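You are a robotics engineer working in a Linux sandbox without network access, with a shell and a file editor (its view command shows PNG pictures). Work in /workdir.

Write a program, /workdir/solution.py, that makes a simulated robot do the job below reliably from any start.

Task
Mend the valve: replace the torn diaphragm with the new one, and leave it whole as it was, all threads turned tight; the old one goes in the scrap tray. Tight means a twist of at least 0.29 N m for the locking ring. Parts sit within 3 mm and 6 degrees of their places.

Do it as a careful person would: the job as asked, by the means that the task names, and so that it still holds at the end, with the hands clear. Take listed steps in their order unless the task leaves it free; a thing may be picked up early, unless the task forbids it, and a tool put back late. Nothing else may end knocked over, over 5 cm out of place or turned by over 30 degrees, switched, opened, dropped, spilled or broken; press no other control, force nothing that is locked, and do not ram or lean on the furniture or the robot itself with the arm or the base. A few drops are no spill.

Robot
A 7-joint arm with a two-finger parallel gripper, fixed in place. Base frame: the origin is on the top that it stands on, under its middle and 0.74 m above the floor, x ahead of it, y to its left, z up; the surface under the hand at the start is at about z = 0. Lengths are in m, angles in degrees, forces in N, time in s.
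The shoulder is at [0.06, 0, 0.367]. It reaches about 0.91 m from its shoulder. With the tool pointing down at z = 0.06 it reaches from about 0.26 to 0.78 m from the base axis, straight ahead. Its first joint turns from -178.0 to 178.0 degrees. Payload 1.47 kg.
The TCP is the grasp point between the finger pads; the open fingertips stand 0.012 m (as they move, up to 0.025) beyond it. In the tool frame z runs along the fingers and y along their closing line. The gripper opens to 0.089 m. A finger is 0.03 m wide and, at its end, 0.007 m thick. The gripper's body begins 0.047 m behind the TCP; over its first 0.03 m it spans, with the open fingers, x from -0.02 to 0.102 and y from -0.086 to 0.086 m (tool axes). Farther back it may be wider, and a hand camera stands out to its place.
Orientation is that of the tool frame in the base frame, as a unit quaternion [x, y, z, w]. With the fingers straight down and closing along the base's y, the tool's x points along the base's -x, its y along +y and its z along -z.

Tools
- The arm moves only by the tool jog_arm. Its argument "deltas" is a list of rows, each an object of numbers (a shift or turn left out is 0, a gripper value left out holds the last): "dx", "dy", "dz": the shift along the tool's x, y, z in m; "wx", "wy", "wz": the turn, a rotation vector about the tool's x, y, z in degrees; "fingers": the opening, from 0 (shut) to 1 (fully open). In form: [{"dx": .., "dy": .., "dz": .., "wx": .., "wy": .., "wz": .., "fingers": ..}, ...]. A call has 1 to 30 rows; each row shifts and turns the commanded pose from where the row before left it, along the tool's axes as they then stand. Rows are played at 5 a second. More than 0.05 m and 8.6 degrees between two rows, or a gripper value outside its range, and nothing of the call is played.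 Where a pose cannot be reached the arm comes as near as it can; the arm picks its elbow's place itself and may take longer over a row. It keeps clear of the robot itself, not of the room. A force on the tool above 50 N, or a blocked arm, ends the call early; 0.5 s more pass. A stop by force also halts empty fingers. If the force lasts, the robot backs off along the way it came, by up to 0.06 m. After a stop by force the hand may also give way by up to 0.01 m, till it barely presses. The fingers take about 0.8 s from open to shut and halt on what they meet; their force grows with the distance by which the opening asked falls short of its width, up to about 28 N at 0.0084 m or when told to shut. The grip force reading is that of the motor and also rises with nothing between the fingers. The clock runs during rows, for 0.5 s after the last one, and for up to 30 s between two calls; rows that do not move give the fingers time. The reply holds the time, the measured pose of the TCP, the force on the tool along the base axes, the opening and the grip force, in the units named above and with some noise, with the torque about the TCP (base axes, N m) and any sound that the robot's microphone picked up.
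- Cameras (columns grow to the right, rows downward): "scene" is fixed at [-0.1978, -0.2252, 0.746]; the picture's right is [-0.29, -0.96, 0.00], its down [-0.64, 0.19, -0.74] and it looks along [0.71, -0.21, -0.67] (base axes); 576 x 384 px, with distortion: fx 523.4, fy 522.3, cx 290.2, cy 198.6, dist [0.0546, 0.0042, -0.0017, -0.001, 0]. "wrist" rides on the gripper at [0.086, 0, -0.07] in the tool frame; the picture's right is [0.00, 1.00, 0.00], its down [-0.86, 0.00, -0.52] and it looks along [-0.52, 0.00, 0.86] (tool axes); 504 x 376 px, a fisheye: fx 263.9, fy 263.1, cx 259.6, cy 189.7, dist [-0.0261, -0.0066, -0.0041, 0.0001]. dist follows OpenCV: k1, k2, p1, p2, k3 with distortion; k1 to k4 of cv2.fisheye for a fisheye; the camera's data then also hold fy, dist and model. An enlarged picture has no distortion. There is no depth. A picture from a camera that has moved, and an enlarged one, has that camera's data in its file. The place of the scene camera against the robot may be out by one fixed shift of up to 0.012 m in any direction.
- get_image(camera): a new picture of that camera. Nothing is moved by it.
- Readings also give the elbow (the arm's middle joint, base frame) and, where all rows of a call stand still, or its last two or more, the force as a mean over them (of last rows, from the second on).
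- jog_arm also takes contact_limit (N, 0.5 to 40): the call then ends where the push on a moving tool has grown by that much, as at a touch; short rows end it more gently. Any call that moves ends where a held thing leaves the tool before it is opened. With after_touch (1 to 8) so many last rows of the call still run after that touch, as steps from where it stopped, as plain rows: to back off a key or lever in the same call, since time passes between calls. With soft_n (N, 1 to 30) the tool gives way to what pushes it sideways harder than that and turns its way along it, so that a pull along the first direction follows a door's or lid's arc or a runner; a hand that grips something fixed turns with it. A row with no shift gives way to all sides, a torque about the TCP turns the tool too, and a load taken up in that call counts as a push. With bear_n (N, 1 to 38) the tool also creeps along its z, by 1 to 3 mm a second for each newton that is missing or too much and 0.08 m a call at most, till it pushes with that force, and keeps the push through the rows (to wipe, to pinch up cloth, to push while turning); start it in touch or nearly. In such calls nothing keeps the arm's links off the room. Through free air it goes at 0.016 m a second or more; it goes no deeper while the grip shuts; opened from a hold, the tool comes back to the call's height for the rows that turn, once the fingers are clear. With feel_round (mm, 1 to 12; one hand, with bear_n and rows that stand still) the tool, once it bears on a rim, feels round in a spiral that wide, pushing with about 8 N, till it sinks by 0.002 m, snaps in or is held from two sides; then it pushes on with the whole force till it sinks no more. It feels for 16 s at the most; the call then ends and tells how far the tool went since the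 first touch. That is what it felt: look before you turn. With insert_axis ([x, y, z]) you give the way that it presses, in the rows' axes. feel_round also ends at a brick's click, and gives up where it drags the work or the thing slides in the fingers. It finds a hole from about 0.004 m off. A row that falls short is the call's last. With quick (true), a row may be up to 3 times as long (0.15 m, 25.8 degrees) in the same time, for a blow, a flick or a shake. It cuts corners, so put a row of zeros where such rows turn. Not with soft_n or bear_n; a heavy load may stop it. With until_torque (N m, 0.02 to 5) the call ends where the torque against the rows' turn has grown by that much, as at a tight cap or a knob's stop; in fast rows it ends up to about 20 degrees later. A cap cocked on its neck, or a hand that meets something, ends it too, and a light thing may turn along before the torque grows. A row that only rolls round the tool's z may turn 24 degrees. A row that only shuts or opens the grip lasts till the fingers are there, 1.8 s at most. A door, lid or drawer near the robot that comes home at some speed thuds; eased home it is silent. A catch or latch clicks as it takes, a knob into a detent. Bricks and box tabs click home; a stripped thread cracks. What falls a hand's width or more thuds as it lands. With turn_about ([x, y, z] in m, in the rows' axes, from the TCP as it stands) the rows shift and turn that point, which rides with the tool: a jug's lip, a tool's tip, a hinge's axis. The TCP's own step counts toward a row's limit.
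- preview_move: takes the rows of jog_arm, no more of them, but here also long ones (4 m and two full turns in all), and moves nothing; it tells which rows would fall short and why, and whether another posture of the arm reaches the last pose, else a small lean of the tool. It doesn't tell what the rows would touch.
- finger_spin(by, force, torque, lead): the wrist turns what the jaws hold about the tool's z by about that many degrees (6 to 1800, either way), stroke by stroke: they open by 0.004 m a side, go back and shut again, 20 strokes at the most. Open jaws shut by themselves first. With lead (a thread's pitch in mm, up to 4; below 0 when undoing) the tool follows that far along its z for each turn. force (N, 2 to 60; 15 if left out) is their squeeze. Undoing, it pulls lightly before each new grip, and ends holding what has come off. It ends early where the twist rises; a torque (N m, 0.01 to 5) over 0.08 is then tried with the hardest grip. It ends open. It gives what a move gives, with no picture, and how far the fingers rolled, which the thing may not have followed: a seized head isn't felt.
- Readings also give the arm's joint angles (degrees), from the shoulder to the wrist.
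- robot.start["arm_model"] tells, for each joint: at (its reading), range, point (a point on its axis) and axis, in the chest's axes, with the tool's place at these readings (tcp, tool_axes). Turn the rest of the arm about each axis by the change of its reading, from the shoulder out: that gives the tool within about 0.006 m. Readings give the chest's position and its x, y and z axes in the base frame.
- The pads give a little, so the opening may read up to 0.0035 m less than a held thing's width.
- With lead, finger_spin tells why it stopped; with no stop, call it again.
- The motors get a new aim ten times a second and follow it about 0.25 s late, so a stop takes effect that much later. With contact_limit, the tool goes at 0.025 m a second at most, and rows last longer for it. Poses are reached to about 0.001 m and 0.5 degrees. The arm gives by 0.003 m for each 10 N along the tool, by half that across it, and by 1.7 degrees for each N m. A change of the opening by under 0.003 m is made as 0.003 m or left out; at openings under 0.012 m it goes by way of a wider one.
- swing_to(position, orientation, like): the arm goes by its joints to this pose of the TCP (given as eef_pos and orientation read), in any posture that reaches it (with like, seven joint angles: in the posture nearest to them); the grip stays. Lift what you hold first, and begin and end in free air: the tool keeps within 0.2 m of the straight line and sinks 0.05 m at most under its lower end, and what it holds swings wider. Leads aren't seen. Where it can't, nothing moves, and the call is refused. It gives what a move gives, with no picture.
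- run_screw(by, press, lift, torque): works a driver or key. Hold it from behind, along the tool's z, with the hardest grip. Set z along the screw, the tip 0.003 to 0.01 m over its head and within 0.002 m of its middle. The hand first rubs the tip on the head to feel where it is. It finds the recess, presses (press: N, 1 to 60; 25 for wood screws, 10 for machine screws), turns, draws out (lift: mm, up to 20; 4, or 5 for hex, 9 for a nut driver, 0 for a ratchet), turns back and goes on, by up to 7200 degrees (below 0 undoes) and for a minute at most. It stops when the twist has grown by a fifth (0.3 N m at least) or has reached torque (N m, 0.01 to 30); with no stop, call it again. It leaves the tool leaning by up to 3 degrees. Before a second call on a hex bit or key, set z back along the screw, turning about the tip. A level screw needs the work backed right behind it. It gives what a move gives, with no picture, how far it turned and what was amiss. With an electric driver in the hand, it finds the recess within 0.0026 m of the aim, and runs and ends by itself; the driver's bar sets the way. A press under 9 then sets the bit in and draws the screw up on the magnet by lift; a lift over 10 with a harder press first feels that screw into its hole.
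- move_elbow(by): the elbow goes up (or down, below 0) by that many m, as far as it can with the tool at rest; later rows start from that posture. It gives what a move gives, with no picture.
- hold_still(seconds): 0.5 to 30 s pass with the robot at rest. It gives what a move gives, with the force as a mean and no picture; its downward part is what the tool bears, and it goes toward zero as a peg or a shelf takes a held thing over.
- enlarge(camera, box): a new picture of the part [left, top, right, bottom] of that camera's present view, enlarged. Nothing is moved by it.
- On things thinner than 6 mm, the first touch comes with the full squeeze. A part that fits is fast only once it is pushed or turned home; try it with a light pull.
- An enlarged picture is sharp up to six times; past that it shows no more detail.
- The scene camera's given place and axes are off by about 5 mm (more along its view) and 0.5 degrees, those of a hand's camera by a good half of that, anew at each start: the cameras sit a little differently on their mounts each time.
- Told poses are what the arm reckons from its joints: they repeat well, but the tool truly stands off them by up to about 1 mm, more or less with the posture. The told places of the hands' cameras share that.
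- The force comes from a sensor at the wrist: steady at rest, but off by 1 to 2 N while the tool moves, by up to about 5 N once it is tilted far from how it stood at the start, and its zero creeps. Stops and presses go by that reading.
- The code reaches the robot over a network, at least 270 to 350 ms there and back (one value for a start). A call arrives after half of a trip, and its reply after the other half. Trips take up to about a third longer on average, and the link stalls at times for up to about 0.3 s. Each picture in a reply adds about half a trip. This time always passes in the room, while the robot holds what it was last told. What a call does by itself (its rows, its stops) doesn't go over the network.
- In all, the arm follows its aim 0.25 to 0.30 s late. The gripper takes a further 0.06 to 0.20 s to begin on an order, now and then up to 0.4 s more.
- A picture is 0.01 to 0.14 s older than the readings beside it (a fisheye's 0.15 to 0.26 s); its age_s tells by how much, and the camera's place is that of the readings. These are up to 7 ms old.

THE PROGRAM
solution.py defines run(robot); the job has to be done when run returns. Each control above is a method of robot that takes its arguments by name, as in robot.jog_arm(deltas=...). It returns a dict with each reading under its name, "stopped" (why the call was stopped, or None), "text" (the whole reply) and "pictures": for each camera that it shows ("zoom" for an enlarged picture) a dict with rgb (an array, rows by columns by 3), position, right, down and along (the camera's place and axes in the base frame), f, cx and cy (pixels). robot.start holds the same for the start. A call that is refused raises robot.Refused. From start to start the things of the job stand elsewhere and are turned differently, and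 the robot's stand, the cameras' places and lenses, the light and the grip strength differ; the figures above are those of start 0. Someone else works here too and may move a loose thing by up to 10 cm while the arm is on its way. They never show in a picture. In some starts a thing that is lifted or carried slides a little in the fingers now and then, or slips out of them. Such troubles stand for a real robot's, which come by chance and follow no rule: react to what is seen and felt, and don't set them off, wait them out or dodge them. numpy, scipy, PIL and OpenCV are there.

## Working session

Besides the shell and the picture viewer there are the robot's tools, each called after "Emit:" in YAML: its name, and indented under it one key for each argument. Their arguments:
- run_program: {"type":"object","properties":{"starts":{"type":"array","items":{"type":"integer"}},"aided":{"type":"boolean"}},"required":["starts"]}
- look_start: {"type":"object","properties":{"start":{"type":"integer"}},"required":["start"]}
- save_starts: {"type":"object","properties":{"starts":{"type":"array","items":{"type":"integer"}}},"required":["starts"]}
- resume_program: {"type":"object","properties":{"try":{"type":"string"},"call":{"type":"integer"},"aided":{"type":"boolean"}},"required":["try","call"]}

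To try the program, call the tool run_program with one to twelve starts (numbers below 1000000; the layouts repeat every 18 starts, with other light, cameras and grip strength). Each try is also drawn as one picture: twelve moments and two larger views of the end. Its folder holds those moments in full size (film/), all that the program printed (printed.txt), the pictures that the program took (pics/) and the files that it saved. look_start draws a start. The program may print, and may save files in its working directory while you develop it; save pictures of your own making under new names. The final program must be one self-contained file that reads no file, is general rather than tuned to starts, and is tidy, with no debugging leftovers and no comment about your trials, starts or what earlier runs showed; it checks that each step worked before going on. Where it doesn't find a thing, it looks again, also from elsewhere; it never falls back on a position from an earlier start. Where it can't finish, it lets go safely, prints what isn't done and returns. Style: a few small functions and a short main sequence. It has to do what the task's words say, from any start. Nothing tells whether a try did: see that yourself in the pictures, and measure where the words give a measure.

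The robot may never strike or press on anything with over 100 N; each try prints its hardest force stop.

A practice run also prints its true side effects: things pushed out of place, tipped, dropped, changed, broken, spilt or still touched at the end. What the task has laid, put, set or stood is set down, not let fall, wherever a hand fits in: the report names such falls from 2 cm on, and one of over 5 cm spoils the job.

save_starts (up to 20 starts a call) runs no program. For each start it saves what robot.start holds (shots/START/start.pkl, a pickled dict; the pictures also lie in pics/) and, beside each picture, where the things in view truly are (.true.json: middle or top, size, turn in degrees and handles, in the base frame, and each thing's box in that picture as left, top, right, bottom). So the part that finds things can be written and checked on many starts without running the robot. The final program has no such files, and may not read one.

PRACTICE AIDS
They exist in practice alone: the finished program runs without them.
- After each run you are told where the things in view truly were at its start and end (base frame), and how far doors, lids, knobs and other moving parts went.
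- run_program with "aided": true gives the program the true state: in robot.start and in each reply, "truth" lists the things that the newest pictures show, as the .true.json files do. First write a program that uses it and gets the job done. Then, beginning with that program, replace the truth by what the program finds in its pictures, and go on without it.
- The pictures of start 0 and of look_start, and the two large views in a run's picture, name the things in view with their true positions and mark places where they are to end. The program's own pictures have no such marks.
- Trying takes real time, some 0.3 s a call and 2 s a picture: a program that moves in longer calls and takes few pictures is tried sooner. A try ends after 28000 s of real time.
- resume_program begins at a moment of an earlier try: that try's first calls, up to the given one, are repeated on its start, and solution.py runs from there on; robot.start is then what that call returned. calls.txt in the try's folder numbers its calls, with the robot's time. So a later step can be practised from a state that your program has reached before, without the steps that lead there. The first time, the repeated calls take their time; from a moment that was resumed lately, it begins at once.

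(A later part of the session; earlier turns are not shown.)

```bash
cd /workdir && for s in 102 105; do echo == $s; sed -n '/STEP fit valve spring/,$p' runs/017_start$s/log.txt | grep -E "SEE|STEP|TROUBLE|MOVED|NOTE|bear|STOP" | cut -c1-170 | head -34; done
```

```text
== 102
STEP fit valve spring call 262
  SEE #267 valve spring reach_round<take share 0.65 at [403.6 -507.9 -0.0] tilt 1.7 dguess [-0.5 -0.2 -0.0] err [0.6 0.1 -0.0] ttilt 0
  SEE #276 valve spring reach_round<take share 0.70 at [403.8 -507.6 -0.0] tilt 1.4 dguess [0.2 0.3 0.0] err [0.8 0.4 -0.0] ttilt 0
  SEE #282 valve spring look_at_load<insert share 0.67 at [376.0 -161.3 98.8] tilt 3.2 dguess [-0.1 0.1 1.0] err [0.0 0.7 0.8] ttilt 0
   #287 t450.8 12 contact_limit=3 p[375.8 -162.1 99.8] w24.4 F[0.1, 0.0, 0.0] M0.01 STOP 
      MOVED valve spring [375.0 -163.0 73.0]->[375.0 -163.0 73.0] tilt 0
  SEE #290 valve spring is_seated<fit share 0.78 at [375.7 -162.9 74.0] tilt 4.3 dguess [0.8 -0.4 1.0] err [0.7 0.1 1.0] ttilt 0
TROUBLE 290 the valve spring does not sit right
  SEE #293 valve spring reach_round<take share 0.71 at [375.5 -162.7 74.0] tilt 5.7 dguess [-0.2 0.2 -0.0] err [0.5 0.3 1.0] ttilt 0
  SEE #301 valve spring reach_round<take share 0.65 at [375.3 -163.1 73.9] tilt 8.0 dguess [-0.2 -0.4 -0.0] err [0.3 -0.1 0.9] ttilt 0
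      MOVED support plate [375.0 -163.0 70.0]->[374.0 -162.0 95.0] tilt 0
  SEE #307 valve spring look_at_load<insert share 0.61 at [374.4 -161.8 98.9] tilt 9.6 dguess [0.4 -0.3 0.3] err [0.4 0.2 0.9] ttilt 1
      MOVED support plate [374.0 -162.0 95.0]->[373.0 -163.0 94.0] tilt 10
      MOVED support plate [373.0 -163.0 94.0]->[374.0 -162.0 85.0] tilt 9
   #317 t484.7 13 contact_limit=3 p[377.2 -159.7 109.3] w24.4 F[0.2, -0.1, 0.2] M0.01 STOP 
      MOVED support plate [374.0 -163.0 84.0]->[375.0 -163.0 78.0] tilt 7
   #318 t488.5 15 bear_n=5 soft_n=1 p[376.4 -160.1 102.4] w24.4 F[1.0, 0.1, 2.0] M0.01  
      MOVED support plate [375.0 -163.0 78.0]->[374.0 -164.0 71.0] tilt 4
TROUBLE 318 the valve spring does not go home
      MOVED support plate [374.0 -164.0 71.0]->[373.0 -163.0 118.0] tilt 4
      MOVED support plate [374.0 -163.0 118.0]->[375.0 -162.0 93.0] tilt 6
  SEE #322 valve spring look_at_load<insert share 0.68 at [374.8 -161.7 97.5] tilt 8.7 dguess [-0.2 0.3 0.3] err [0.8 0.3 1.5] ttilt 6
      MOVED support plate [375.0 -162.0 93.0]->[374.0 -163.0 95.0] tilt 3
      MOVED support plate [374.0 -163.0 95.0]->[374.0 -163.0 85.0] tilt 2
   #332 t506.6 13 contact_limit=3 p[377.3 -160.6 100.6] w23.9 F[0.1, -0.1, 0.0] M0.01 STOP 
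      MOVED support plate [375.0 -162.0 84.0]->[375.0 -163.0 70.0] tilt 1
  SEE #335 valve spring is_seated<fit share 0.72 at [375.1 -162.5 73.2] tilt 4.8 dguess [0.2 -0.0 0.2] err [0.1 0.5 0.2] ttilt 0
TROUBLE 335 the valve spring does not sit right
  SEE #339 valve spring reach_round<take share 0.74 at [375.3 -162.2 73.2] tilt 5.8 dguess [0.2 0.3 -0.0] err [0.3 0.8 0.2] ttilt 0
  SEE #348 valve spring reach_round<take share 0.77 at [374.7 -163.1 73.1] tilt 6.3 dguess [-0.6 -1.0 -0.0] err [-0.3 -0.1 0.1] ttilt 0
      MOVED support plate [375.0 -163.0 70.0]->[374.0 -162.0 95.0] tilt 0
  SEE #358 valve spring look_at_load<insert share 0.56 at [374.0 -162.0 100.2] tilt 9.2 dguess [0.1 -0.0 1.9] err [-1.0 -0.0 2.2] ttilt 0
      MOVED support plate [374.0 -162.0 95.0]->[373.0 -162.0 83.0] tilt 20
   #360 t537.7 3 contact_limit=3 p[376.8 -158.8 120.3] w23.9 F[0.2, -0.2, -0.1] M0.0 STOP 
== 105
STEP fit valve spring call 245
  SEE #250 valve spring reach_round<take share 0.76 at [218.8 -259.1 -0.0] tilt 1.9 dguess [-0.5 0.0 -0.0] err [-1.2 -0.1 -0.0] ttilt 0
  SEE #254 valve spring reach_round<take share 0.81 at [219.2 -259.1 -0.0] tilt 0.3 dguess [0.4 -0.1 0.0] err [-0.8 -0.1 -0.0] ttilt 0
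  SEE #263 valve spring look_at_load<insert share 0.77 at [444.4 -304.0 99.0] tilt 1.7 dguess [-0.1 0.1 -0.2] err [-0.6 -0.0 0.0] ttilt 0
   #268 t418.8 13 contact_limit=3 p[444.8 -305.7 100.0] w24.8 F[-0.6, 0.2, 0.3] M0.0 STOP 
  SEE #271 valve spring is_seated<fit share 0.80 at [445.2 -305.0 73.0] tilt 4.0 dguess [0.3 -0.4 0.0] err [-0.8 0.0 0.0] ttilt 0
TROUBLE 271 the valve spring does not sit right
  SEE #274 valve spring reach_round<take share 0.80 at [445.6 -304.8 73.0] tilt 4.3 dguess [0.4 0.1 -0.0] err [-0.4 0.2 0.0] ttilt 0
  SEE #277 valve spring reach_round<take share 0.61 at [444.9 -305.1 73.0] tilt 5.3 dguess [-0.7 -0.2 -0.0] err [-1.1 -0.1 -0.0] ttilt 0
  SEE #287 valve spring look_at_load<insert share 0.65 at [444.3 -304.1 97.7] tilt 6.2 dguess [0.2 -0.2 0.5] err [-0.7 -0.1 0.7] ttilt 0
   #295 t449.9 12 contact_limit=3 p[447.4 -303.6 101.0] w24.8 F[-0.5, 0.4, 0.2] M0.0 STOP 
   #296 t453.8 15 bear_n=5 soft_n=1 p[447.3 -303.8 100.5] w24.8 F[-0.9, 0.3, 5.1] M0.0  
      MOVED valve spring [446.0 -305.0 73.0]->[446.0 -305.0 73.0] tilt 0
  SEE #299 valve spring is_seated<fit share 0.85 at [445.5 -305.2 73.4] tilt 4.2 dguess [0.7 -0.6 0.4] err [-0.5 -0.2 0.4] ttilt 0
TROUBLE 299 the valve spring does not sit right
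  SEE #303 valve spring reach_round<take share 0.77 at [445.6 -305.0 73.4] tilt 5.0 dguess [0.1 0.2 -0.0] err [-0.4 0.0 0.4] ttilt 0
  SEE #312 valve spring reach_round<take share 0.68 at [445.0 -305.7 73.4] tilt 6.1 dguess [-0.6 -0.7 -0.0] err [-1.0 -0.7 0.4] ttilt 0
      MOVED support plate [445.0 -304.0 70.0]->[444.0 -304.0 92.0] tilt 1
  SEE #317 valve spring look_at_load<insert share 0.63 at [443.4 -303.9 97.0] tilt 6.7 dguess [-0.3 0.5 1.6] err [-1.6 -0.9 1.0] ttilt 0
      MOVED support plate [444.0 -304.0 93.0]->[445.0 -305.0 93.0] tilt 7
   #319 t479.4 2 contact_limit=3 p[447.7 -303.9 116.1] w24.8 F[-0.1, 0.3, 0.1] M-0.01 STOP 
      MOVED support plate [445.0 -305.0 93.0]->[445.0 -305.0 87.0] tilt 7
   #320 t483.2 15 bear_n=5 soft_n=1 p[446.5 -303.9 102.7] w24.8 F[-0.3, 2.0, 4.2] M-0.02  
      MOVED support plate [445.0 -305.0 87.0]->[444.0 -305.0 73.0] tilt 5
TROUBLE 320 the valve spring does not go home
      MOVED support plate [444.0 -305.0 73.0]->[444.0 -305.0 70.0] tilt 0
  SEE #324 valve spring look_at_load<insert share 0.67 at [444.6 -304.9 96.6] tilt 8.3 dguess [-0.0 0.1 0.2] err [-1.4 0.1 1.6] ttilt 2
   #333 t498.3 13 contact_limit=3 p[448.9 -303.9 109.9] w24.8 F[-0.1, 0.3, 0.4] M-0.01 STOP 
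   #334 t502.1 15 bear_n=5 soft_n=1 p[446.9 -304.2 100.0] w24.3 F[-0.9, 0.9, 4.1] M0.0  
TROUBLE 334 the valve spring does not go home
   #339 t513.1 10 contact_limit=3 p[370.1 -500.6 26.6] w24.3 F[-0.2, 0.2, 0.3] M0.0 STOP 
  SEE #342 valve spring set_down<run share 0.72 at [369.3 -499.9 -0.0] tilt 1.7 dguess [-0.6 -0.3 -0.0] err [-0.7 -0.9 -0.0] ttilt 0
```

```bash
cd /workdir && wc -l my/core.py && sed -n 1,330p my/core.py
```

```text
865 my/core.py
"""Mend the valve: take it apart, scrap the torn diaphragm, and rebuild it round the new one.

All parts are round. They are located by drawing their known shapes onto the edges in the hand
camera's pictures. Lengths are in m and angles in degrees, unless a comment says otherwise.
"""
from dataclasses import dataclass

import cv2
import numpy as np
from scipy.optimize import least_squares
from scipy.spatial.transform import Rotation as Rot

MM = 0.001
UP = np.array([0.0, 0.0, 1.0])
FLAT = np.array([1.0, 1.0, 0.0])


class Trouble(Exception):
    """A step did not work."""


# ---------------------------------------------------------------- geometry

def unit(v):
    return v / np.maximum(np.linalg.norm(v, axis=-1, keepdims=True), 1e-12)


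def apart(a, b):
    """The level distance between points."""
    return np.linalg.norm((a - b) * FLAT, axis=-1)


def heading(angle):
    return np.stack([np.cos(np.radians(angle)), np.sin(np.radians(angle)), 0.0 * angle], -1)


def bearing(v):
    return np.degrees(np.arctan2(v[1], v[0]))


def grid(half, step):
    """A level square of points round the origin."""
    s = np.arange(-round(half / step), round(half / step) + 1) * step
    return np.dstack([*np.meshgrid(s, s), np.zeros((len(s), len(s)))])


class Pose:
    """The place of a part's foot, or of the TCP, and how it is turned."""

    def __init__(self, pos, rot=Rot.identity()):
        self.pos, self.rot = np.array(pos, float), rot
        self.axis = rot.apply(UP)
        self.tilt = np.degrees(np.arccos(np.clip(self.axis[2], -1, 1)))

    def world(self, points):
        return points @ self.rot.as_matrix().T + self.pos

    def local(self, points):
        return (points - self.pos) @ self.rot.as_matrix()

    def __mul__(self, other):
        return Pose(self.world(other.pos), self.rot * other.rot)

    def inv(self):
        return Pose(self.local(np.zeros(3)), self.rot.inv())


# ---------------------------------------------------------------- shapes

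class Turned:
    """A body of revolution, given by closed sections of (radius, height) in mm."""
    vagueness = 0.003   # by what share it may look larger or smaller than it is

    def __init__(self, *sections):
        self.sections = [np.array(s) * MM for s in sections]
        self.radius, self.height = np.vstack(self.sections).max(0)
        solid = np.zeros((700, 400), np.uint8)
        for section in self.sections:
            cv2.fillPoly(solid, [np.round(section * 1e4 + [0, 100]).astype(np.int32)], 1)
        self.solid = cv2.erode(solid, np.ones((5, 5))) > 0

    def holds(self, p):
        r = np.minimum(np.hypot(p[..., 0], p[..., 1]) * 1e4, 399)
        return self.solid[np.clip(p[..., 2] * 1e4 + 100, 0, 699).astype(int), r.astype(int)]

    def edges(self, eye, gap):
        """Points and directions along the rims, and along the flanks' outlines as seen from eye."""
        points, along = [], []
        for section in self.sections:
            for (r, z), (r1, z1) in zip(section, np.roll(section, -1, 0)):
                out = heading(np.linspace(0, 360, int(2 * np.pi * r / gap), endpoint=False))
                points.append(r * out + z * UP)
                along.append(np.cross(UP, out))
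                if min(r, r1) > 0 and abs(z1 - z) > gap:
                    cos = (r + (r1 - r) * (eye[2] - z) / (z1 - z)) / apart(eye, 0)
                    share = np.arange(gap / 2, abs(z1 - z), gap)[:, None] / abs(z1 - z)
                    for side in (-1, 1) if abs(cos) < 1 else ():
                        out = heading(bearing(eye) + side * np.degrees(np.arccos(cos)))
                        flank = (r1 - r) * out + (z1 - z) * UP
                        points.append(r * out + z * UP + share * flank)
                        along.append(0 * share + unit(flank))
        return np.vstack(points), np.vstack(along)


class Coil(Turned):
    """A coil spring, sizes in mm: a tube whose edges are those of its two flat end turns."""
    vagueness = 0.03

    def __init__(self, radius, wire, height):
        inner, outer = radius - 0.6 * wire, radius + 0.6 * wire
        super().__init__([(inner, wire), (outer, wire), (outer, height - wire), (inner, height - wire)])
        self.mid, self.wire = radius * MM, wire * MM
        self.radius, self.height = self.mid + self.wire, height * MM

    def edges(self, eye, gap):
        turn = self.mid * heading(np.arange(0, 360, np.degrees(gap / self.mid)))
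        line = np.vstack([turn + z * UP for z in (self.wire, self.height - self.wire)])
        along = unit(np.cross(UP, line))
        side = self.wire * unit(np.cross(along, line - eye))
        return np.vstack([line + side, line - side]), np.vstack([along, along])


class Squeezed:
    """A soft shape, narrowed along its y by the fingers."""
    vagueness = 0.03

    def __init__(self, shape, factor):
        self.shape, self.scale = shape, np.array([1, factor, 1])

    def holds(self, p):
        return self.shape.holds(p / self.scale)

    def edges(self, eye, gap):
        points, along = self.shape.edges(eye / self.scale, gap)
        return points * self.scale, unit(along * self.scale)


class Jaws:
    """The two fingers at some opening, in the tool's frame."""

    def __init__(self, opening):
        self.opening = opening
        self.tip = np.interp(opening, [0, 0.018, 0.04, 0.062, 0.089], [0.025, 0.0257, 0.0247, 0.021, 0.0125])

    def holds(self, p):
        beside, behind = abs(p[..., 1]) - self.opening / 2, self.tip - p[..., 2]
        return (abs(p[..., 0]) < 0.015) & (behind > 0) & (beside > 0) & (beside < 0.008 + 0.008 * (behind > 0.016))


@dataclass(eq=False)
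class Part:
    name: str
    shape: Turned
    width: float    # between the fingers that hold it
    opening: float  # of the fingers that go round it
    tips: float     # height of the fingertips over its foot
    seat: float     # height of its foot over the valve's seat, when fitted
    mouth: float    # that height where it begins to go on


def raised(section, by):
    return [(r, z + by) for r, z in section]


DIAPHRAGM_SECTION = [(0, 0), (19.3, 0), (20.55, 1), (20.55, 4), (6, 4), (6, 20.5), (4.5, 22), (0, 22)]
PLATE_SECTION = [(6.3, 0), (19.45, 0), (19.45, 3), (9, 3), (9, 14), (6.3, 14)]
RING_SECTION = [(27, 0), (28.5, 0), (28.5, 23), (27.5, 24), (20.9, 24), (20.9, 15), (27, 15)]
BONNET_SECTION = [(0, 0), (25.35, 0), (25.35, 5), (20, 5), (19, 17), (16, 20), (12.95, 20), (12.95, 25.5),
                  (12.95, 33.9), (12.95, 39.4), (11.45, 41), (5, 41), (1.9, 41), (0, 41)]
BODY = Turned([(0, -4), (25.3, -4), (25.3, 6), (22.4, 6), (21.4, 5), (21.4, 0), (9, 0), (6.9, 0), (0, 0)])
WHOLE_VALVE = Turned(raised(BONNET_SECTION, 6), raised(RING_SECTION, -4))

TORN = Part('torn diaphragm', Turned(DIAPHRAGM_SECTION), 0.010, 0.028, 0.009, 0.0, 0.006)
NEW = Part('new diaphragm', Turned(DIAPHRAGM_SECTION), 0.010, 0.028, 0.009, 0.0, 0.006)
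PLATE = Part('support plate', Turned(PLATE_SECTION), 0.018, 0.032, 0.005, 0.004, 0.022)
SPRING = Part('valve spring', Coil(11.25, 0.8, 14), 0.0248, 0.038, 0.002, 0.007, 0.020)
BONNET = Part('valve bonnet', Turned(BONNET_SECTION), 0.026, 0.044, 0.021, 0.006, 0.022)
RING = Part('locking ring', Turned(RING_SECTION), 0.0595, 0.076, 0.002, -0.004, 0.012)

GUIDES = {NEW: [None], PLATE: [NEW], SPRING: [PLATE], BONNET: [None], RING: [None, BONNET]}

STEM = 0.012
SEAT_HEIGHT = 0.066     # of the valve's seat over the table
PIPE_HEIGHT = 0.042     # of the pipe's axis
THREAD, PITCH = 0.006, 0.0025
TIGHT = 0.4             # N m, with a margin over the 0.29 asked
TRAY_SIZE, TRAY_RIM, TRAY_FLOOR = np.array([0.10, 0.13]), 0.024, 0.004
LOOKOUT = 0.34          # a height of the TCP that clears all that stands on the table


# ---------------------------------------------------------------- seeing

class View:
    """A picture with its camera; mount is the camera's shift and turn (rad) off its told place."""

    def __init__(self, picture, mount=np.zeros(6)):
        self.picture = picture
        axes = np.array([picture['right'], picture['down'], picture['along']]).T
        self.eye = picture['position'] + axes @ mount[:3]
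        self.axes = axes @ Rot.from_rotvec(mount[3:]).as_matrix()
        self.rgb = cv2.GaussianBlur(picture['rgb'].astype(np.float32), (0, 0), 0.8)

    def project(self, points):
        lens, q = self.picture, (points - self.eye) @ self.axes
        xy = q[..., :2] / np.maximum(q[..., 2:], MM)
        if lens.get('model') == 'fisheye':
            angle = np.arctan(np.linalg.norm(xy, axis=-1, keepdims=True))
            xy = unit(xy) * angle * np.polyval([*lens['dist'][::-1], 1], angle ** 2)
        return (xy * [lens['f'], lens.get('fy', lens['f'])] + [lens['cx'], lens['cy']]).astype(np.float32)

    def sample(self, points, image=None):
        """The colours at a table of points; black outside the picture."""
        return cv2.remap(self.rgb if image is None else image, self.project(points), None, cv2.INTER_LINEAR)

    def shows(self, points):
        uv = self.project(points)
        return ((uv > 2) & (uv < np.array(self.rgb.shape[1::-1]) - 3)).all(-1)

    def pixel(self, point):
        """The size of a pixel at that point."""
        side = unit(np.cross(self.axes[:, 1], point - self.eye))
        return MM / np.linalg.norm(self.project(point + MM * side) - self.project(point))

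    def edge_map(self, blur):
        """The edges' directions as doubled angles, about 1 long on any clear edge."""
        gx, gy = (cv2.Sobel(self.rgb, cv2.CV_32F, *order, scale=1 / 8) for order in ((1, 0), (0, 1)))
        noise = (0.03 * (self.rgb.mean(2) + 40)) ** 2
        doubled = np.dstack([(gx * gx - gy * gy).sum(2), (2 * gx * gy).sum(2)])
        return cv2.GaussianBlur(doubled / ((gx * gx + gy * gy).sum(2) + noise)[..., None], (0, 0), blur)


def outline(view, shape, pose, others, gap):
    """The shape's edges that neither it nor the other (shape, pose) pairs hide from the camera."""
    points, along = shape.edges(pose.local(view.eye), gap)
    points, along = pose.world(points), pose.rot.apply(along)
    rays = points[:, None] + unit(view.eye - points)[:, None] * np.arange(0.4, 60, 0.7)[:, None] * MM
    seen = np.ones(len(points), bool)
    for solid, place in [(shape, pose), *others]:
        seen &= ~solid.holds(place.local(rays)).any(1)
    return points[seen], along[seen]


def match(view, edge_map, shape, pose, shifts, others=()):
    """How well the shape's outline runs along the picture's edges at each shift from the pose."""
    points, along = outline(view, shape, pose, others, 3 * MM)
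    if len(points) < 10:
        return np.zeros(len(shifts))
    u, v = unit(view.project(points + MM * along) - view.project(points)).T
    return (view.sample(points + shifts[:, None], edge_map) * np.c_[v * v - u * u, -2 * u * v]).sum(2).mean(1)


def nearest_edges(view, points, along, reach):
    """For each outline point: the way across it, how far that way the picture has an edge, and how clear."""
    across = unit(np.cross(along, points - view.eye))
    step = 0.7 * view.pixel(points.mean(0))
    s = np.arange(-int(reach / step) - 2, int(reach / step) + 3) * step
    line = points[:, None] + across[:, None] * s[:, None]
    colour = np.mean([view.sample(line + along[:, None] * step * k) for k in (-2, 0, 2)], 0)
    slope = np.linalg.norm(colour[:, 2:] - colour[:, :-2], axis=2)
    before, peak, after, s = slope[:, :-2], slope[:, 1:-1], slope[:, 2:], s[2:-2]
    contrast = peak / (colour[:, 2:-2].mean(2) + 40)
    contrast *= (peak >= before) & (peak > after) & (contrast > 0.03) & view.shows(points)[:, None]
    best = np.arange(len(points)), (np.minimum(contrast, 0.3) ** 0.7 * np.exp(-(s / reach) ** 2)).argmax(1)
    nudge = (after - before)[best] / np.maximum(2 * (2 * peak - before - after)[best], 1e-6)
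    return across, s[best[1]] + step * np.clip(nudge, -1, 1), np.minimum(contrast[best] / 0.1, 1)


def locate(view, shape, guess, side, rise, tilt, others=()):
    """Draw the shape's outline onto the picture's edges, from a guess that may be out by about side,
    rise and tilt. Returns the pose and the share of its outline that the picture bears out."""
    doubt = np.array([side, side, rise, np.radians(tilt), np.radians(tilt), shape.vagueness])
    scale = max(MM, 3 * view.pixel(guess.pos))
    shifts = grid(2 * side, scale / 2).reshape(-1, 1, 3) + np.arange(-int(rise / scale), int(rise / scale) + 1)[:, None] * 2 * scale * UP
    shifts = shifts.reshape(-1, 3)
    scores = match(view, view.edge_map(0.3 * scale / view.pixel(guess.pos)), shape, guess, shifts, others)
    moved = np.r_[shifts[np.argmax(scores - 0.004 * ((shifts / doubt[:3]) ** 2).sum(1))], 0, 0, 0]
    for reach in scale * np.array([1.3, 1.0, 0.7, 0.5, 0.4]):
        pose = Pose(guess.pos + moved[:3], Rot.from_rotvec([*moved[3:5], 0]) * guess.rot)
        points, along = outline(view, shape, pose, others, 1.2 * MM)
        if len(points) < 20:
            return pose, 0.0
        across, offset, clear = nearest_edges(view, points, along, reach)
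        swell = (across * (points - points.mean(0))).sum(1)
        slopes = np.c_[across, np.cross(points - pose.pos, across)[:, :2], swell]
        wanted = offset + slopes[:, :5] @ moved[:5]
        for _ in range(5):
            weight = clear / (1 + (2 * (wanted - slopes @ moved) / reach) ** 2) ** 2
            pull = slopes.T * weight * 300 / len(points) / reach ** 2
            moved = np.linalg.solve(pull @ slopes + np.diag(doubt ** -2), pull @ wanted)
    pose = Pose(guess.pos + moved[:3], Rot.from_rotvec([*moved[3:5], 0]) * guess.rot)
    return pose, np.mean(clear * (abs(wanted - slopes @ moved) < reach / 2))


def candidates(view, shape, rests, half, count):
    """The likeliest poses of the shape in a square round each of the poses in which it may rest."""
    tile, found = 0.06, []
    shifts = grid(tile / 2, 2 * MM).reshape(-1, 3)
    edge_map = view.edge_map(max(MM / view.pixel(rests[0].pos), 0.3))
    for rest in rests:
        for middle in filter(view.shows, rest.pos + grid(half, tile).reshape(-1, 3)):
            scores = match(view, edge_map, shape, Pose(middle, rest.rot), shifts)
            found.append((scores.max(), Pose(middle + shifts[scores.argmax()], rest.rot)))
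    return [pose for _, pose in sorted(found, key=lambda entry: -entry[0])[:count]]


def right_colour(view, part, pose):
    """The two diaphragms have one shape, but only the new one has a blue stem."""
    red, _, blue = np.median(view.sample(pose.world(grid(2 * MM, MM) + 0.02 * UP)), (0, 1))
    return part not in (NEW, TORN) or (blue > 1.4 * red) == (part is NEW)


def find_tray(view, near):
    """The red tray's middle, with x along its short side; None if the picture doesn't show it."""
    step = 2 * MM
    cells = grid(0.45, step) + near * FLAT + TRAY_RIM / 2 * UP
    red, green, blue = np.moveaxis(view.sample(cells), 2, 0)
    mask = ((red > 2 * green + 5) & (red > 1.6 * blue)).astype(np.uint8)
    mask = cv2.morphologyEx(mask, cv2.MORPH_OPEN, np.ones((3, 3)))
    for contour in cv2.findContours(mask, cv2.RETR_EXTERNAL, cv2.CHAIN_APPROX_SIMPLE)[0]:
        (x, y), size, angle = cv2.minAreaRect(contour)
        if (abs(np.sort(size) * step - TRAY_SIZE) < 0.018).all():
            middle = (cells[0, 0] + [x * step, y * step, 0]) * FLAT + TRAY_FLOOR * UP
            return Pose(middle, Rot.from_euler('z', angle + 90 * (size[0] > size[1]), degrees=True))


def pipe_bearing(view, valve):
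    """The direction through the valve in which the picture has a white line on a darker ground."""
    angles = np.arange(0.0, 180.0)
    lengths = np.r_[np.arange(-0.1, -0.055, 0.004), np.arange(0.055, 0.1, 0.004)]
    lines = valve * FLAT + PIPE_HEIGHT * UP + heading(angles)[:, None] * lengths[:, None]
```

```bash
cd /workdir && sed -n 330,900p my/core.py
```

```text
    lines = valve * FLAT + PIPE_HEIGHT * UP + heading(angles)[:, None] * lengths[:, None]
    white = [view.sample(lines + heading(angles + 90)[:, None] * side).min(2).mean(1) for side in (-0.02, 0, 0.02)]
    return angles[np.argmax(2 * white[1] - white[0] - white[2])]


def clutter(view, spot):
    """The share of the table round a spot that doesn't look bare."""
    colour = view.sample(spot + grid(0.04, 0.004)) + 10
    table = np.median(view.rgb, (0, 1)) + 10
    shade = np.log(colour / table)
    stained = np.ptp(shade, axis=2) > 0.25
    edged = np.hypot(*np.gradient(shade.mean(2))) > 0.08
    return np.mean(stained | edged | (shade.mean(2) < -0.8))


# ---------------------------------------------------------------- the arm

def pointing_down(yaw, point):
    """The tool's turn for working at a point: straight down, or leaning out where that is too far."""
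    lean = np.clip((apart(point, 0) - 0.745) / 0.27, 0, 0.5) * unit(np.cross(point, UP))
    return Rot.from_rotvec(lean) * Rot.from_euler('z', yaw, degrees=True) * Rot.from_quat([0, 1, 0, 0])


class Arm:
    """The robot's controls, in the base frame."""

    def __init__(self, robot):
        self.robot, self.reply = robot, robot.start
        self.aim = self.start = self.tool
        self.mount = np.zeros(6)
        self.held = self.lost_at = None

    @property
    def tool(self):
        return Pose(self.reply['eef_pos'], Rot.from_quat(self.reply['orientation']))

    @property
    def width(self):
        return self.reply['gripper_width']

    def jog(self, rows, **options):
        """Play rows. True if a guard among the options stopped them."""
        self.reply = self.robot.jog_arm(deltas=rows, **options)
        stopped = self.reply['stopped']
        if stopped or 'bear_n' in options:
            turned = 'bear_n' in options or any(row.get('wz') for row in rows)
            self.aim = Pose(self.tool.pos, self.tool.rot if turned else self.aim.rot)
        if self.held and abs(self.width - self.held.width) > 0.004:
            part, self.held, self.lost_at = self.held, None, self.tool.pos
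            raise Trouble(f'the {part.name} slipped out of the fingers')
        if stopped and 'asked' not in stopped:
            raise Trouble(f'the arm was stopped: {stopped}')
        return bool(stopped)

    def move(self, pos=None, rot=None, step=0.03, turn=8, **guard):
        """Go straight to a pose. True if a guard stopped the move."""
        goal = Pose(self.aim.pos if pos is None else pos, self.aim.rot if rot is None else rot)
        shift, twist = goal.pos - self.aim.pos, (self.aim.rot.inv() * goal.rot).as_rotvec(degrees=True)
        count = int(np.ceil(max(np.linalg.norm(shift) / step, np.linalg.norm(twist) / turn) - 1e-3))
        twist = np.where(abs(twist) < 1e-3, 0, twist)
        rows = []
        for i in range(count):
            now = self.aim.rot * Rot.from_rotvec(twist * i / count, degrees=True)
            values = np.r_[now.inv().apply(shift), twist] / count
            rows.append(dict(zip(('dx', 'dy', 'dz', 'wx', 'wy', 'wz'), values.tolist())))
        self.aim = goal
        return any(self.jog(rows[i:i + 30], **guard) for i in range(0, count, 30))

    def settle(self, pos, within=0.4 * MM):
        """Go to a point, and take out what the joints' play leaves over."""
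        self.move(pos)
        for _ in range(6):
            error = pos - self.tool.pos
            if apart(error, 0) < within and abs(error[2]) < MM:
                break
            self.move(self.aim.pos + 0.6 * error, step=0.01)

    def lower_to(self, height, step=2 * MM, force=3):
        """Go straight down to a height. True if the tool touched something on the way."""
        return self.move(self.aim.pos + (height - self.tool.pos[2]) * UP, step=step, contact_limit=force)

    def rise_to(self, height):
        if height > self.aim.pos[2] + MM:
            self.move(self.aim.pos * FLAT + height * UP, step=0.01 if self.held else 0.02)

    def fingers(self, opening):
        if opening:
            self.held = None
        self.jog([{'fingers': opening / 0.089}])

    def swing(self, pos, yaw):
        """Go to a place high over the table in a relaxed posture."""
        self.rise_to(LOOKOUT)
        roll = (bearing(pos) - yaw) % 360 - 180
        self.reply = self.robot.swing_to(position=pos.tolist(), orientation=pointing_down(yaw, pos).as_quat().tolist(),
                                         like=[float(bearing(pos)), 0, 0, 110, 0, 70, float(roll)])
        self.aim = self.tool

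    def picture(self):
        return View(self.robot.get_image(camera='wrist')['pictures']['wrist'], self.mount)

    def zoom(self, point, half):
        """An enlarged picture from the hand camera of what lies within half of a point."""
        lens, since = self.robot.start['pictures']['wrist'], self.tool * self.start.inv()
        axes = {name: since.rot.apply(lens[name]) for name in ('right', 'down', 'along')}
        camera = View({**lens, **axes, 'position': since.world(lens['position'])}, self.mount)
        size = np.array(lens['rgb'].shape[1::-1])
        middle, span = np.clip(camera.project(point), 0, size), max(half / camera.pixel(point), 42)
        box = np.clip([middle - span, middle + span], 0, size).astype(int).ravel().tolist()
        return View(self.robot.enlarge(camera='wrist', box=box)['pictures']['zoom'], self.mount)


# ---------------------------------------------------------------- the bench

class Bench:
    """What is known of the things on the table, and how to get about among them."""

    def __init__(self, robot):
        self.arm = Arm(robot)
        self.valve = self.tray = self.overview = None
        self.yaw = 0.0          # the hand's usual turn, with its camera on the valve's open side
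        self.places = {}        # the last known pose of each part that is neither held nor lost
        self.in_hand = None     # the held part's pose in the tool's frame
        self.shunned = []       # spots on the table where something was in the way

    def in_valve(self, part):
        return part in self.places and apart(self.places[part].pos, self.valve) < 0.02

    def obstacles(self, but=None):
        """Upright cylinders round all that is known to stand about: (middle of the top, radius)."""
        foot = self.valve * FLAT
        things = [(self.valve + BODY.height * UP, BODY.radius)]
        things += [(foot + s * heading(self.yaw + 90) + top * UP, radius)
                   for s in np.arange(-0.11, 0.12, 0.02) for top, radius in ((0.02, 0.045), (0.062, 0.022))]
        things += [(self.tray.world(np.array([x, y, TRAY_RIM])), 0.022)
                   for x in (-0.03, 0, 0.03) for y in (-0.045, -0.015, 0.015, 0.045)]
        things += [(pose.pos + part.shape.height * UP, part.shape.radius)
                   for part, pose in self.places.items() if part is not but]
        return things

    def travel(self, pos, rot):
        """Go to a pose by a way on which the fingers and their load clear everything."""
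        arm = self.arm
        if apart(pos, arm.aim.pos) > 0.01 or (rot * arm.aim.rot.inv()).magnitude() > 0.1:
            hanging = self.in_hand.pos[2] if arm.held else Jaws(arm.width).tip
            arm.rise_to(max(pos[2], max(top[2] for top, _ in self.obstacles()) + hanging + 0.015))
            arm.move(pos * FLAT + arm.aim.pos[2] * UP, rot)
        arm.move(pos, rot, step=0.02)

    def roomiest_turn(self, part, tcp):
        """The turn of the hand nearest to the usual one that leaves it room round a part."""
        if self.in_valve(part):
            return pointing_down(self.yaw, tcp)
        tops, radii = map(np.array, zip(*self.obstacles(but=part)))
        tip = Jaws(part.width).tip
        boxes = [(-0.015, 0.015, part.opening / 2 + 0.01, tip), (-0.018, 0.018, part.opening / 2 + 0.03, tip - 0.025),
                 (-0.025, 0.102, 0.086, -0.047)]

        def room(yaw):
            x, y, z = Pose(tcp, pointing_down(yaw, tcp)).local(tops).T
            gaps = [np.maximum(np.hypot(x - np.clip(x, back, front), y - np.clip(y, -side, side)) - radii, z - end)
                    for back, front, side, end in boxes]
            return min(np.min(gaps), 0.006) - 1e-5 * abs(yaw - self.yaw)
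        return pointing_down(max(self.yaw + np.arange(-45, 136, 15), key=room), tcp)

    def free_spot(self):
        """A bare spot on the table near the valve, on its open side and clear of all else."""
        tops, radii = map(np.array, zip(*self.obstacles(), *[(spot, 0.03) for spot in self.shunned]))
        spots = [spot for spot in self.valve * FLAT + grid(0.36, 0.015).reshape(-1, 3)
                 if (self.valve - spot) @ heading(self.yaw) > 0.12 and 0.34 < apart(spot, 0) < 0.72
                 and (apart(tops, spot) - radii).min() > 0.065]
        if not spots:
            raise Trouble('there is no room on the table')
        return min(spots, key=lambda spot: apart(spot, self.valve) + 2 * clutter(self.overview, spot))

    def in_the_way(self, but):
        """What may hide a part from the camera."""
        arm = self.arm
        things = [(Jaws(arm.width), arm.tool), (BODY, Pose(self.valve))]
        things += [(part.shape, pose) for part, pose in self.places.items() if part is not but]
        return [(shape, pose) for shape, pose in things if apart(pose.pos, arm.tool.pos) < 0.1]

    def inspect(self, part, guess, side=3 * MM, rise=0.5 * MM, tilt=2):
        """Take a close picture of a part near a guess, and note where it is. None if it isn't there."""
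        view = self.arm.zoom(guess.world(part.shape.height / 2 * UP), part.shape.radius + 0.016)
        pose, share = locate(view, part.shape, guess, side, rise, tilt, self.in_the_way(but=part))
        if share > 0.45 and right_colour(view, part, pose):
            self.places[part] = pose
            return pose

    def lookouts(self, around):
        """Take the hand to one place after another from which the camera looks down round a point."""
        for shift in [0 * UP, *(0.14 * heading(self.yaw + np.array([180.0, 90, -90, 0])))]:
            pos = (around + shift) * FLAT
            pos = unit(pos) * np.clip(apart(pos, 0), 0.33, 0.68) + LOOKOUT * UP
            self.arm.rise_to(LOOKOUT)
            self.arm.move(pos, pointing_down(self.yaw, pos))
            yield (around + shift) * FLAT

    def search(self, part, around):
        """Find a part that isn't where it was expected."""
        self.places.pop(part, None)
        for middle in self.lookouts(around):
            view = self.arm.zoom(middle, 0.17)
            guesses = candidates(view, part.shape, [Pose(middle)], 0.15, 3)
            if apart(middle, self.valve) < 0.1:
                guesses.append(Pose(self.valve + part.seat * UP))
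            if any(self.inspect(part, guess, rise=2 * MM) for guess in guesses):
                return
        raise Trouble(f'the {part.name} cannot be found')


# ---------------------------------------------------------------- the survey

def find_valve(bench):
    """Find the valve and its open side, and bring the hand over it."""
    arm, pictures = bench.arm, bench.arm.robot.start['pictures']

    def views():
        yield from (View(pictures[camera]) for camera in ('wrist', 'scene'))
        for angle in (0.0, -50.0, 50.0):
            arm.swing(0.42 * heading(angle) + 0.4 * UP, angle + 45)
            yield arm.picture()

    for view in views():
        for guess in candidates(view, WHOLE_VALVE, [Pose([0.4, 0, SEAT_HEIGHT])], 0.54, 1):
            pose, share = locate(view, WHOLE_VALVE, guess, 2 * MM, 3 * MM, 0.1)
            if share < 0.42:
                continue
            yaw = pipe_bearing(view, pose.pos) - 90
            bench.yaw = yaw + 180 * (heading(yaw) @ (pose.pos - pictures['scene']['position']) < 0)
            arm.swing(pose.pos * FLAT - 0.06 * heading(bench.yaw) + 0.4 * UP, bench.yaw)
            bench.overview = arm.picture()
            guess = candidates(bench.overview, WHOLE_VALVE, [pose], 0.06, 1)[0]
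            pose, share = locate(arm.zoom(guess.pos + 0.02 * UP, 0.06), WHOLE_VALVE, guess, 4 * MM, 3 * MM, 0.5)
            if share > 0.45:
                bench.valve = pose.pos
                return
    raise Trouble('the valve cannot be found')


def calibrate(bench):
    """Look at the valve from several sides; work out where it is and how the hand camera sits."""
    arm, middle, sightings = bench.arm, 0.03 * UP, []
    for turn, height in ((0, 0.17), (-45, 0.085), (80, 0.085), (0, 0.085)):
        pos = bench.valve + height * UP
        arm.move(pos, pointing_down(bench.yaw + turn, pos), step=0.02)
        arm.reply = arm.robot.hold_still(seconds=0.5)
        view = arm.zoom(bench.valve + 0.02 * UP, 0.05)
        pose, share = locate(view, WHOLE_VALVE, Pose(bench.valve), 4 * MM, 3 * MM, 0.5)
        if share < 0.45:
            raise Trouble('the valve cannot be made out from close by')
        bench.valve = pose.pos
        sightings.append((view.picture, (pose.world(middle) - view.eye) @ view.axes))

    def misfit(x):
        views = [(View(picture, x[:6]), seen) for picture, seen in sightings]
        errors = [view.eye + view.axes @ seen - middle - [*x[6:], SEAT_HEIGHT] for view, seen in views]
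        return np.r_[np.ravel(errors) / (0.2 * MM), x[:3] / (3 * MM), x[3:6] / np.radians(0.3)]
    best = least_squares(misfit, np.r_[arm.mount, bench.valve[:2]], x_scale=MM).x
    arm.mount, bench.valve = best[:6], np.r_[best[6:], SEAT_HEIGHT]


def survey(bench):
    """Find the valve, the tray and the new diaphragm."""
    find_valve(bench)
    view = bench.overview
    others = bench.lookouts(bench.valve)
    while True:
        bench.tray = bench.tray or find_tray(view, bench.valve)
        if NEW not in bench.places:
            guesses = candidates(view, NEW.shape, [Pose(bench.valve * FLAT)], 0.42, 4)
            any(bench.inspect(NEW, guess, rise=3 * MM, tilt=0.1) for guess in guesses)
        if bench.tray and NEW in bench.places:
            break
        if next(others, None) is None:
            raise Trouble('the scrap tray or the new diaphragm cannot be found')
        view = bench.arm.picture()
    calibrate(bench)
    bench.places.update({part: Pose(bench.valve + part.seat * UP) for part in (TORN, PLATE, SPRING, BONNET, RING)})
    bench.places[NEW] = Pose(bench.places[NEW].pos * FLAT)


# ---------------------------------------------------------------- handling parts

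def grip_point(part, foot):
    return foot + (part.tips + Jaws(part.width).tip) * UP


def reach_round(bench, part):
    """Bring the open fingers round a part, following it if it has been moved."""
    arm = bench.arm
    if part not in bench.places:
        bench.search(part, arm.lost_at)
    for _ in range(5):
        expected = bench.places[part]
        for other, pose in list(bench.places.items()):
            if other.seat > part.seat and apart(pose.pos, expected.pos) < 0.01 and not bench.in_valve(part):
                bench.places[other] = Pose(expected.pos + (other.seat - part.seat) * UP)
                park(bench, other)
        tcp = grip_point(part, expected.pos)
        clear = (part.shape.height - part.tips + 0.012 + 0.025 * (part is RING and bench.in_valve(part))) * UP
        if abs(arm.width - part.opening) > 0.003:
            arm.fingers(part.opening)
        bench.travel(tcp + clear, bench.roomiest_turn(part, tcp))
        pose = bench.inspect(part, expected, side=5 * MM)
        if pose is None:
            bench.search(part, expected.pos)
            continue
        tcp = grip_point(part, pose.pos + (bench.valve - pose.pos) * FLAT / 2 * bench.in_valve(part))
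        arm.settle(tcp + clear)
        touched = arm.lower_to(tcp[2], step=4 * MM)
        if not touched and bench.inspect(part, pose) and apart(bench.places[part].pos, pose.pos) < 1.5 * MM:
            arm.settle(tcp)
            return
        arm.rise_to(tcp[2] + clear[2])
    raise Trouble(f'the fingers cannot get round the {part.name}')


def take(bench, part):
    """Get a part into the hand, from the table or out of the valve."""
    arm = bench.arm
    if arm.held is part:
        return
    reach_round(bench, part)
    arm.fingers(0)
    if abs(arm.width - part.width) > 0.003:
        raise Trouble(f'the fingers missed the {part.name}')
    seen = arm.tool.inv() * bench.places[part]
    bench.in_hand = Pose(seen.pos * [1, 0, 1], Rot.from_euler('y', np.arctan2(seen.axis[0], seen.axis[2])))
    if part is RING and bench.in_valve(part):
        unscrew(bench)
    arm.held = part
    del bench.places[part]


def look_at_load(bench):
    """See how the held part sits in the fingers, for it may have slid."""
    arm, part = bench.arm, bench.arm.held
    guess = arm.tool * bench.in_hand
    shape = Squeezed(part.shape, arm.width / STEM) if part in (NEW, TORN) else part.shape
    view = arm.zoom(guess.world(part.shape.height / 2 * UP), part.shape.radius + 0.016)
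    pose, share = locate(view, shape, guess, 0.4 * MM, 4 * MM, 3, [(Jaws(arm.width), arm.tool)])
    if share > 0.4:
        bench.in_hand = arm.tool.inv() * pose


def is_seated(bench, part):
    """Whether a picture shows the part level in its place in the valve."""
    home = Pose(bench.valve + part.seat * UP)
    pose = bench.inspect(part, home, side=MM, rise=3 * MM, tilt=4)
    if not pose or apart(pose.pos, home.pos) > 2.5 * MM or pose.tilt > 4:
        return False
    if abs(pose.pos - home.pos)[2] > 1.2 * MM + 0.1 * part.shape.vagueness:
        return False
    bench.places[part] = Pose(pose.pos * FLAT + home.pos[2] * UP)
    return True


def let_go(bench):
    """Open the fingers and draw them up off the part."""
    arm, part = bench.arm, bench.arm.held
    bench.places[part] = Pose((arm.tool * bench.in_hand).pos)
    arm.fingers(part.opening)
    arm.rise_to(arm.aim.pos[2] + part.shape.height - part.tips + 0.015)


def set_down(bench, foot):
    """Lower the load till it stands at that point, let go, and see that it stays there."""
    arm, part = bench.arm, bench.arm.held
    rot = pointing_down(bench.yaw, foot)
    tcp = foot - rot.apply(bench.in_hand.pos)
    bench.travel(tcp + 0.03 * UP, rot)
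    arm.lower_to(tcp[2] + 0.008, step=5 * MM) or arm.lower_to(tcp[2] - 0.006, step=1.5 * MM)
    if arm.tool.pos[2] > tcp[2] + 0.008:
        bench.shunned.append(foot)
        raise Trouble(f'something is in the way of the {part.name}')
    let_go(bench)
    if not bench.inspect(part, Pose(foot)):
        bench.search(part, foot)


def insert(bench, part):
    """Lower the held part into its place in the valve; the ring goes as far as its thread."""
    arm = bench.arm
    rot = pointing_down(bench.yaw, bench.valve)
    top = max(top[2] for top, _ in bench.obstacles())
    bench.travel(bench.valve * FLAT + (top + 0.01) * UP - rot.apply(bench.in_hand.pos), rot)
    look_at_load(bench)
    axis = np.mean([bench.places[guide].pos if guide else bench.valve for guide in GUIDES[part]], 0)
    rot, lean = arm.aim.rot, np.cross((arm.tool * bench.in_hand).axis, UP)
    if np.linalg.norm(lean) > np.radians(2):
        rot = Rot.from_rotvec(lean) * rot
    tcp = axis * FLAT + bench.valve[2] * UP - (rot * arm.aim.rot.inv() * arm.tool.rot).apply(bench.in_hand.pos)
    arm.move(tcp * FLAT + arm.aim.pos[2] * UP, rot)
    home = tcp[2] + part.seat + THREAD * (part is RING)
    if not arm.lower_to(tcp[2] + part.mouth + 0.003, step=5 * MM):
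        arm.settle(tcp + (part.mouth + 0.002) * UP)
        arm.lower_to(home - 0.003, step=1.5 * MM)
    if arm.tool.pos[2] > home + 1.2 * MM:
        arm.jog([{}] * 15, bear_n=5, soft_n=1)
    if arm.tool.pos[2] > home + 2 * MM:
        raise Trouble(f'the {part.name} does not go home')


# ---------------------------------------------------------------- the thread

STROKE = (-35, 85)      # the hand's turns between which it works the ring
LEAD = PITCH * (STROKE[1] - STROKE[0]) / 360


def regrip_ring(bench, turn, height):
    """Open the fingers, turn the hand, and take the ring afresh."""
    arm = bench.arm
    arm.fingers(RING.opening)
    arm.move(rot=pointing_down(bench.yaw + turn, bench.valve), turn=8)
    arm.settle(bench.valve * FLAT + height * UP, within=0.6 * MM)
    arm.fingers(0)


def unscrew(bench):
    """Turn the ring back, stroke by stroke, till a light pull lifts it."""
    arm = bench.arm
    height = arm.tool.pos[2]
    free = grip_point(RING, bench.valve + (RING.seat + THREAD) * UP)[2]
    for _ in range(14):
        regrip_ring(bench, STROKE[0], height)
        height = min(height + LEAD, free + LEAD)
        arm.move(arm.aim.pos * FLAT + height * UP, pointing_down(bench.yaw + STROKE[1], bench.valve))
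        if height > free - LEAD:
            if not arm.move(arm.aim.pos + 0.005 * UP, step=MM, contact_limit=4):
                return
            arm.move(arm.aim.pos * FLAT + height * UP)
    raise Trouble('the locking ring does not come off')


def screw_down(bench):
    """Turn the ring back till its thread drops in, then on till the twist shows it tight."""
    arm = bench.arm
    end = grip_point(RING, bench.valve + RING.seat * UP)[2]
    height, arm.held = end + THREAD, None
    bench.places[RING] = Pose(bench.valve + (RING.seat + THREAD) * UP)
    arm.jog([{'wz': -STROKE[1] / 10}] * 10, bear_n=3)
    for _ in range(14):
        regrip_ring(bench, STROKE[1], height)
        height = max(height - LEAD, end - LEAD)
        if arm.move(arm.aim.pos * FLAT + height * UP, pointing_down(bench.yaw + STROKE[0], bench.valve),
                    turn=4 if height < end + LEAD else 8, until_torque=0.3):
            break
    twists = [0.0]
    for _ in range(12):
        arm.move(rot=arm.aim.rot * Rot.from_euler('z', 1.5, degrees=True))
        twists.append(arm.reply['torque'][2])
        if min(twists[-2:]) > TIGHT:
            return
    raise Trouble('the locking ring does not get tight')


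# ---------------------------------------------------------------- the job

def park(bench, part):
    """Take a part out of the valve and stand it on the table."""
    take(bench, part)
    set_down(bench, bench.free_spot())
    if bench.in_valve(part):
        raise Trouble(f'the {part.name} is still in the valve')


def scrap(bench, part):
    """Lay a part in the scrap tray."""
    arm = bench.arm
    take(bench, part)

    def target():
        spots = bench.tray.world(grid(1, 0.25).reshape(-1, 3) * [0.012, 0.025, 0])
        return min(spots, key=lambda spot: apart(spot, bench.tray.pos) + 5 * max(apart(spot, 0), 0.745))
    over = target() + 0.13 * UP
    bench.travel(over, pointing_down(bench.yaw, over))
    bench.tray = find_tray(arm.picture(), over) or bench.tray
    set_down(bench, target())
    arm.rise_to(over[2])
    bench.tray = find_tray(arm.picture(), over) or bench.tray
    if (abs(bench.tray.local(bench.places[part].pos)) > [*(TRAY_SIZE / 2 - 0.015), 0.004]).any():
        raise Trouble(f'the {part.name} is not in the tray')


def fit(bench, part):
    """Put a part into the valve, and see that it sits right."""
    take(bench, part)
    insert(bench, part)
    if part is RING:
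        screw_down(bench)
        bench.arm.fingers(RING.opening)
        bench.arm.rise_to(bench.valve[2] + 0.09)
        bench.arm.move(rot=pointing_down(bench.yaw, bench.valve))
    else:
        let_go(bench)
    if not is_seated(bench, part):
        raise Trouble(f'the {part.name} does not sit right')


def back_off(bench):
    """Draw the hand up out of the work, with its load if it has one."""
    arm = bench.arm
    if not arm.held and arm.reply['grip_force'] > 3:
        arm.fingers(min(arm.width + 0.016, 0.089))
    arm.rise_to(0.15)


def persist(bench, step, part, tries=4):
    """Do a step; back off and try again where it fails."""
    for _ in range(tries - 1):
        try:
            return step(bench, part)
        except Trouble as trouble:
            print(f'Trying again, as {trouble}.')
            back_off(bench)
    step(bench, part)


def run(robot):
    bench = Bench(robot)
    steps = [(park, RING), (park, BONNET), (park, SPRING), (park, PLATE), (scrap, TORN),
             (fit, NEW), (fit, PLATE), (fit, SPRING), (fit, BONNET), (fit, RING)]
    try:
        survey(bench)
        while steps:
            persist(bench, *steps[0])
            steps.pop(0)
        print('The valve is mended.')
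    except (Trouble, robot.Refused) as trouble:
        print(f'Stopped, as {trouble}. Not done:', ', '.join(f'{step.__name__} the {part.name}' for step, part in steps))
        back_off(bench)
        if bench.arm.held:
            set_down(bench, bench.free_spot())
    bench.arm.rise_to(0.22)
```

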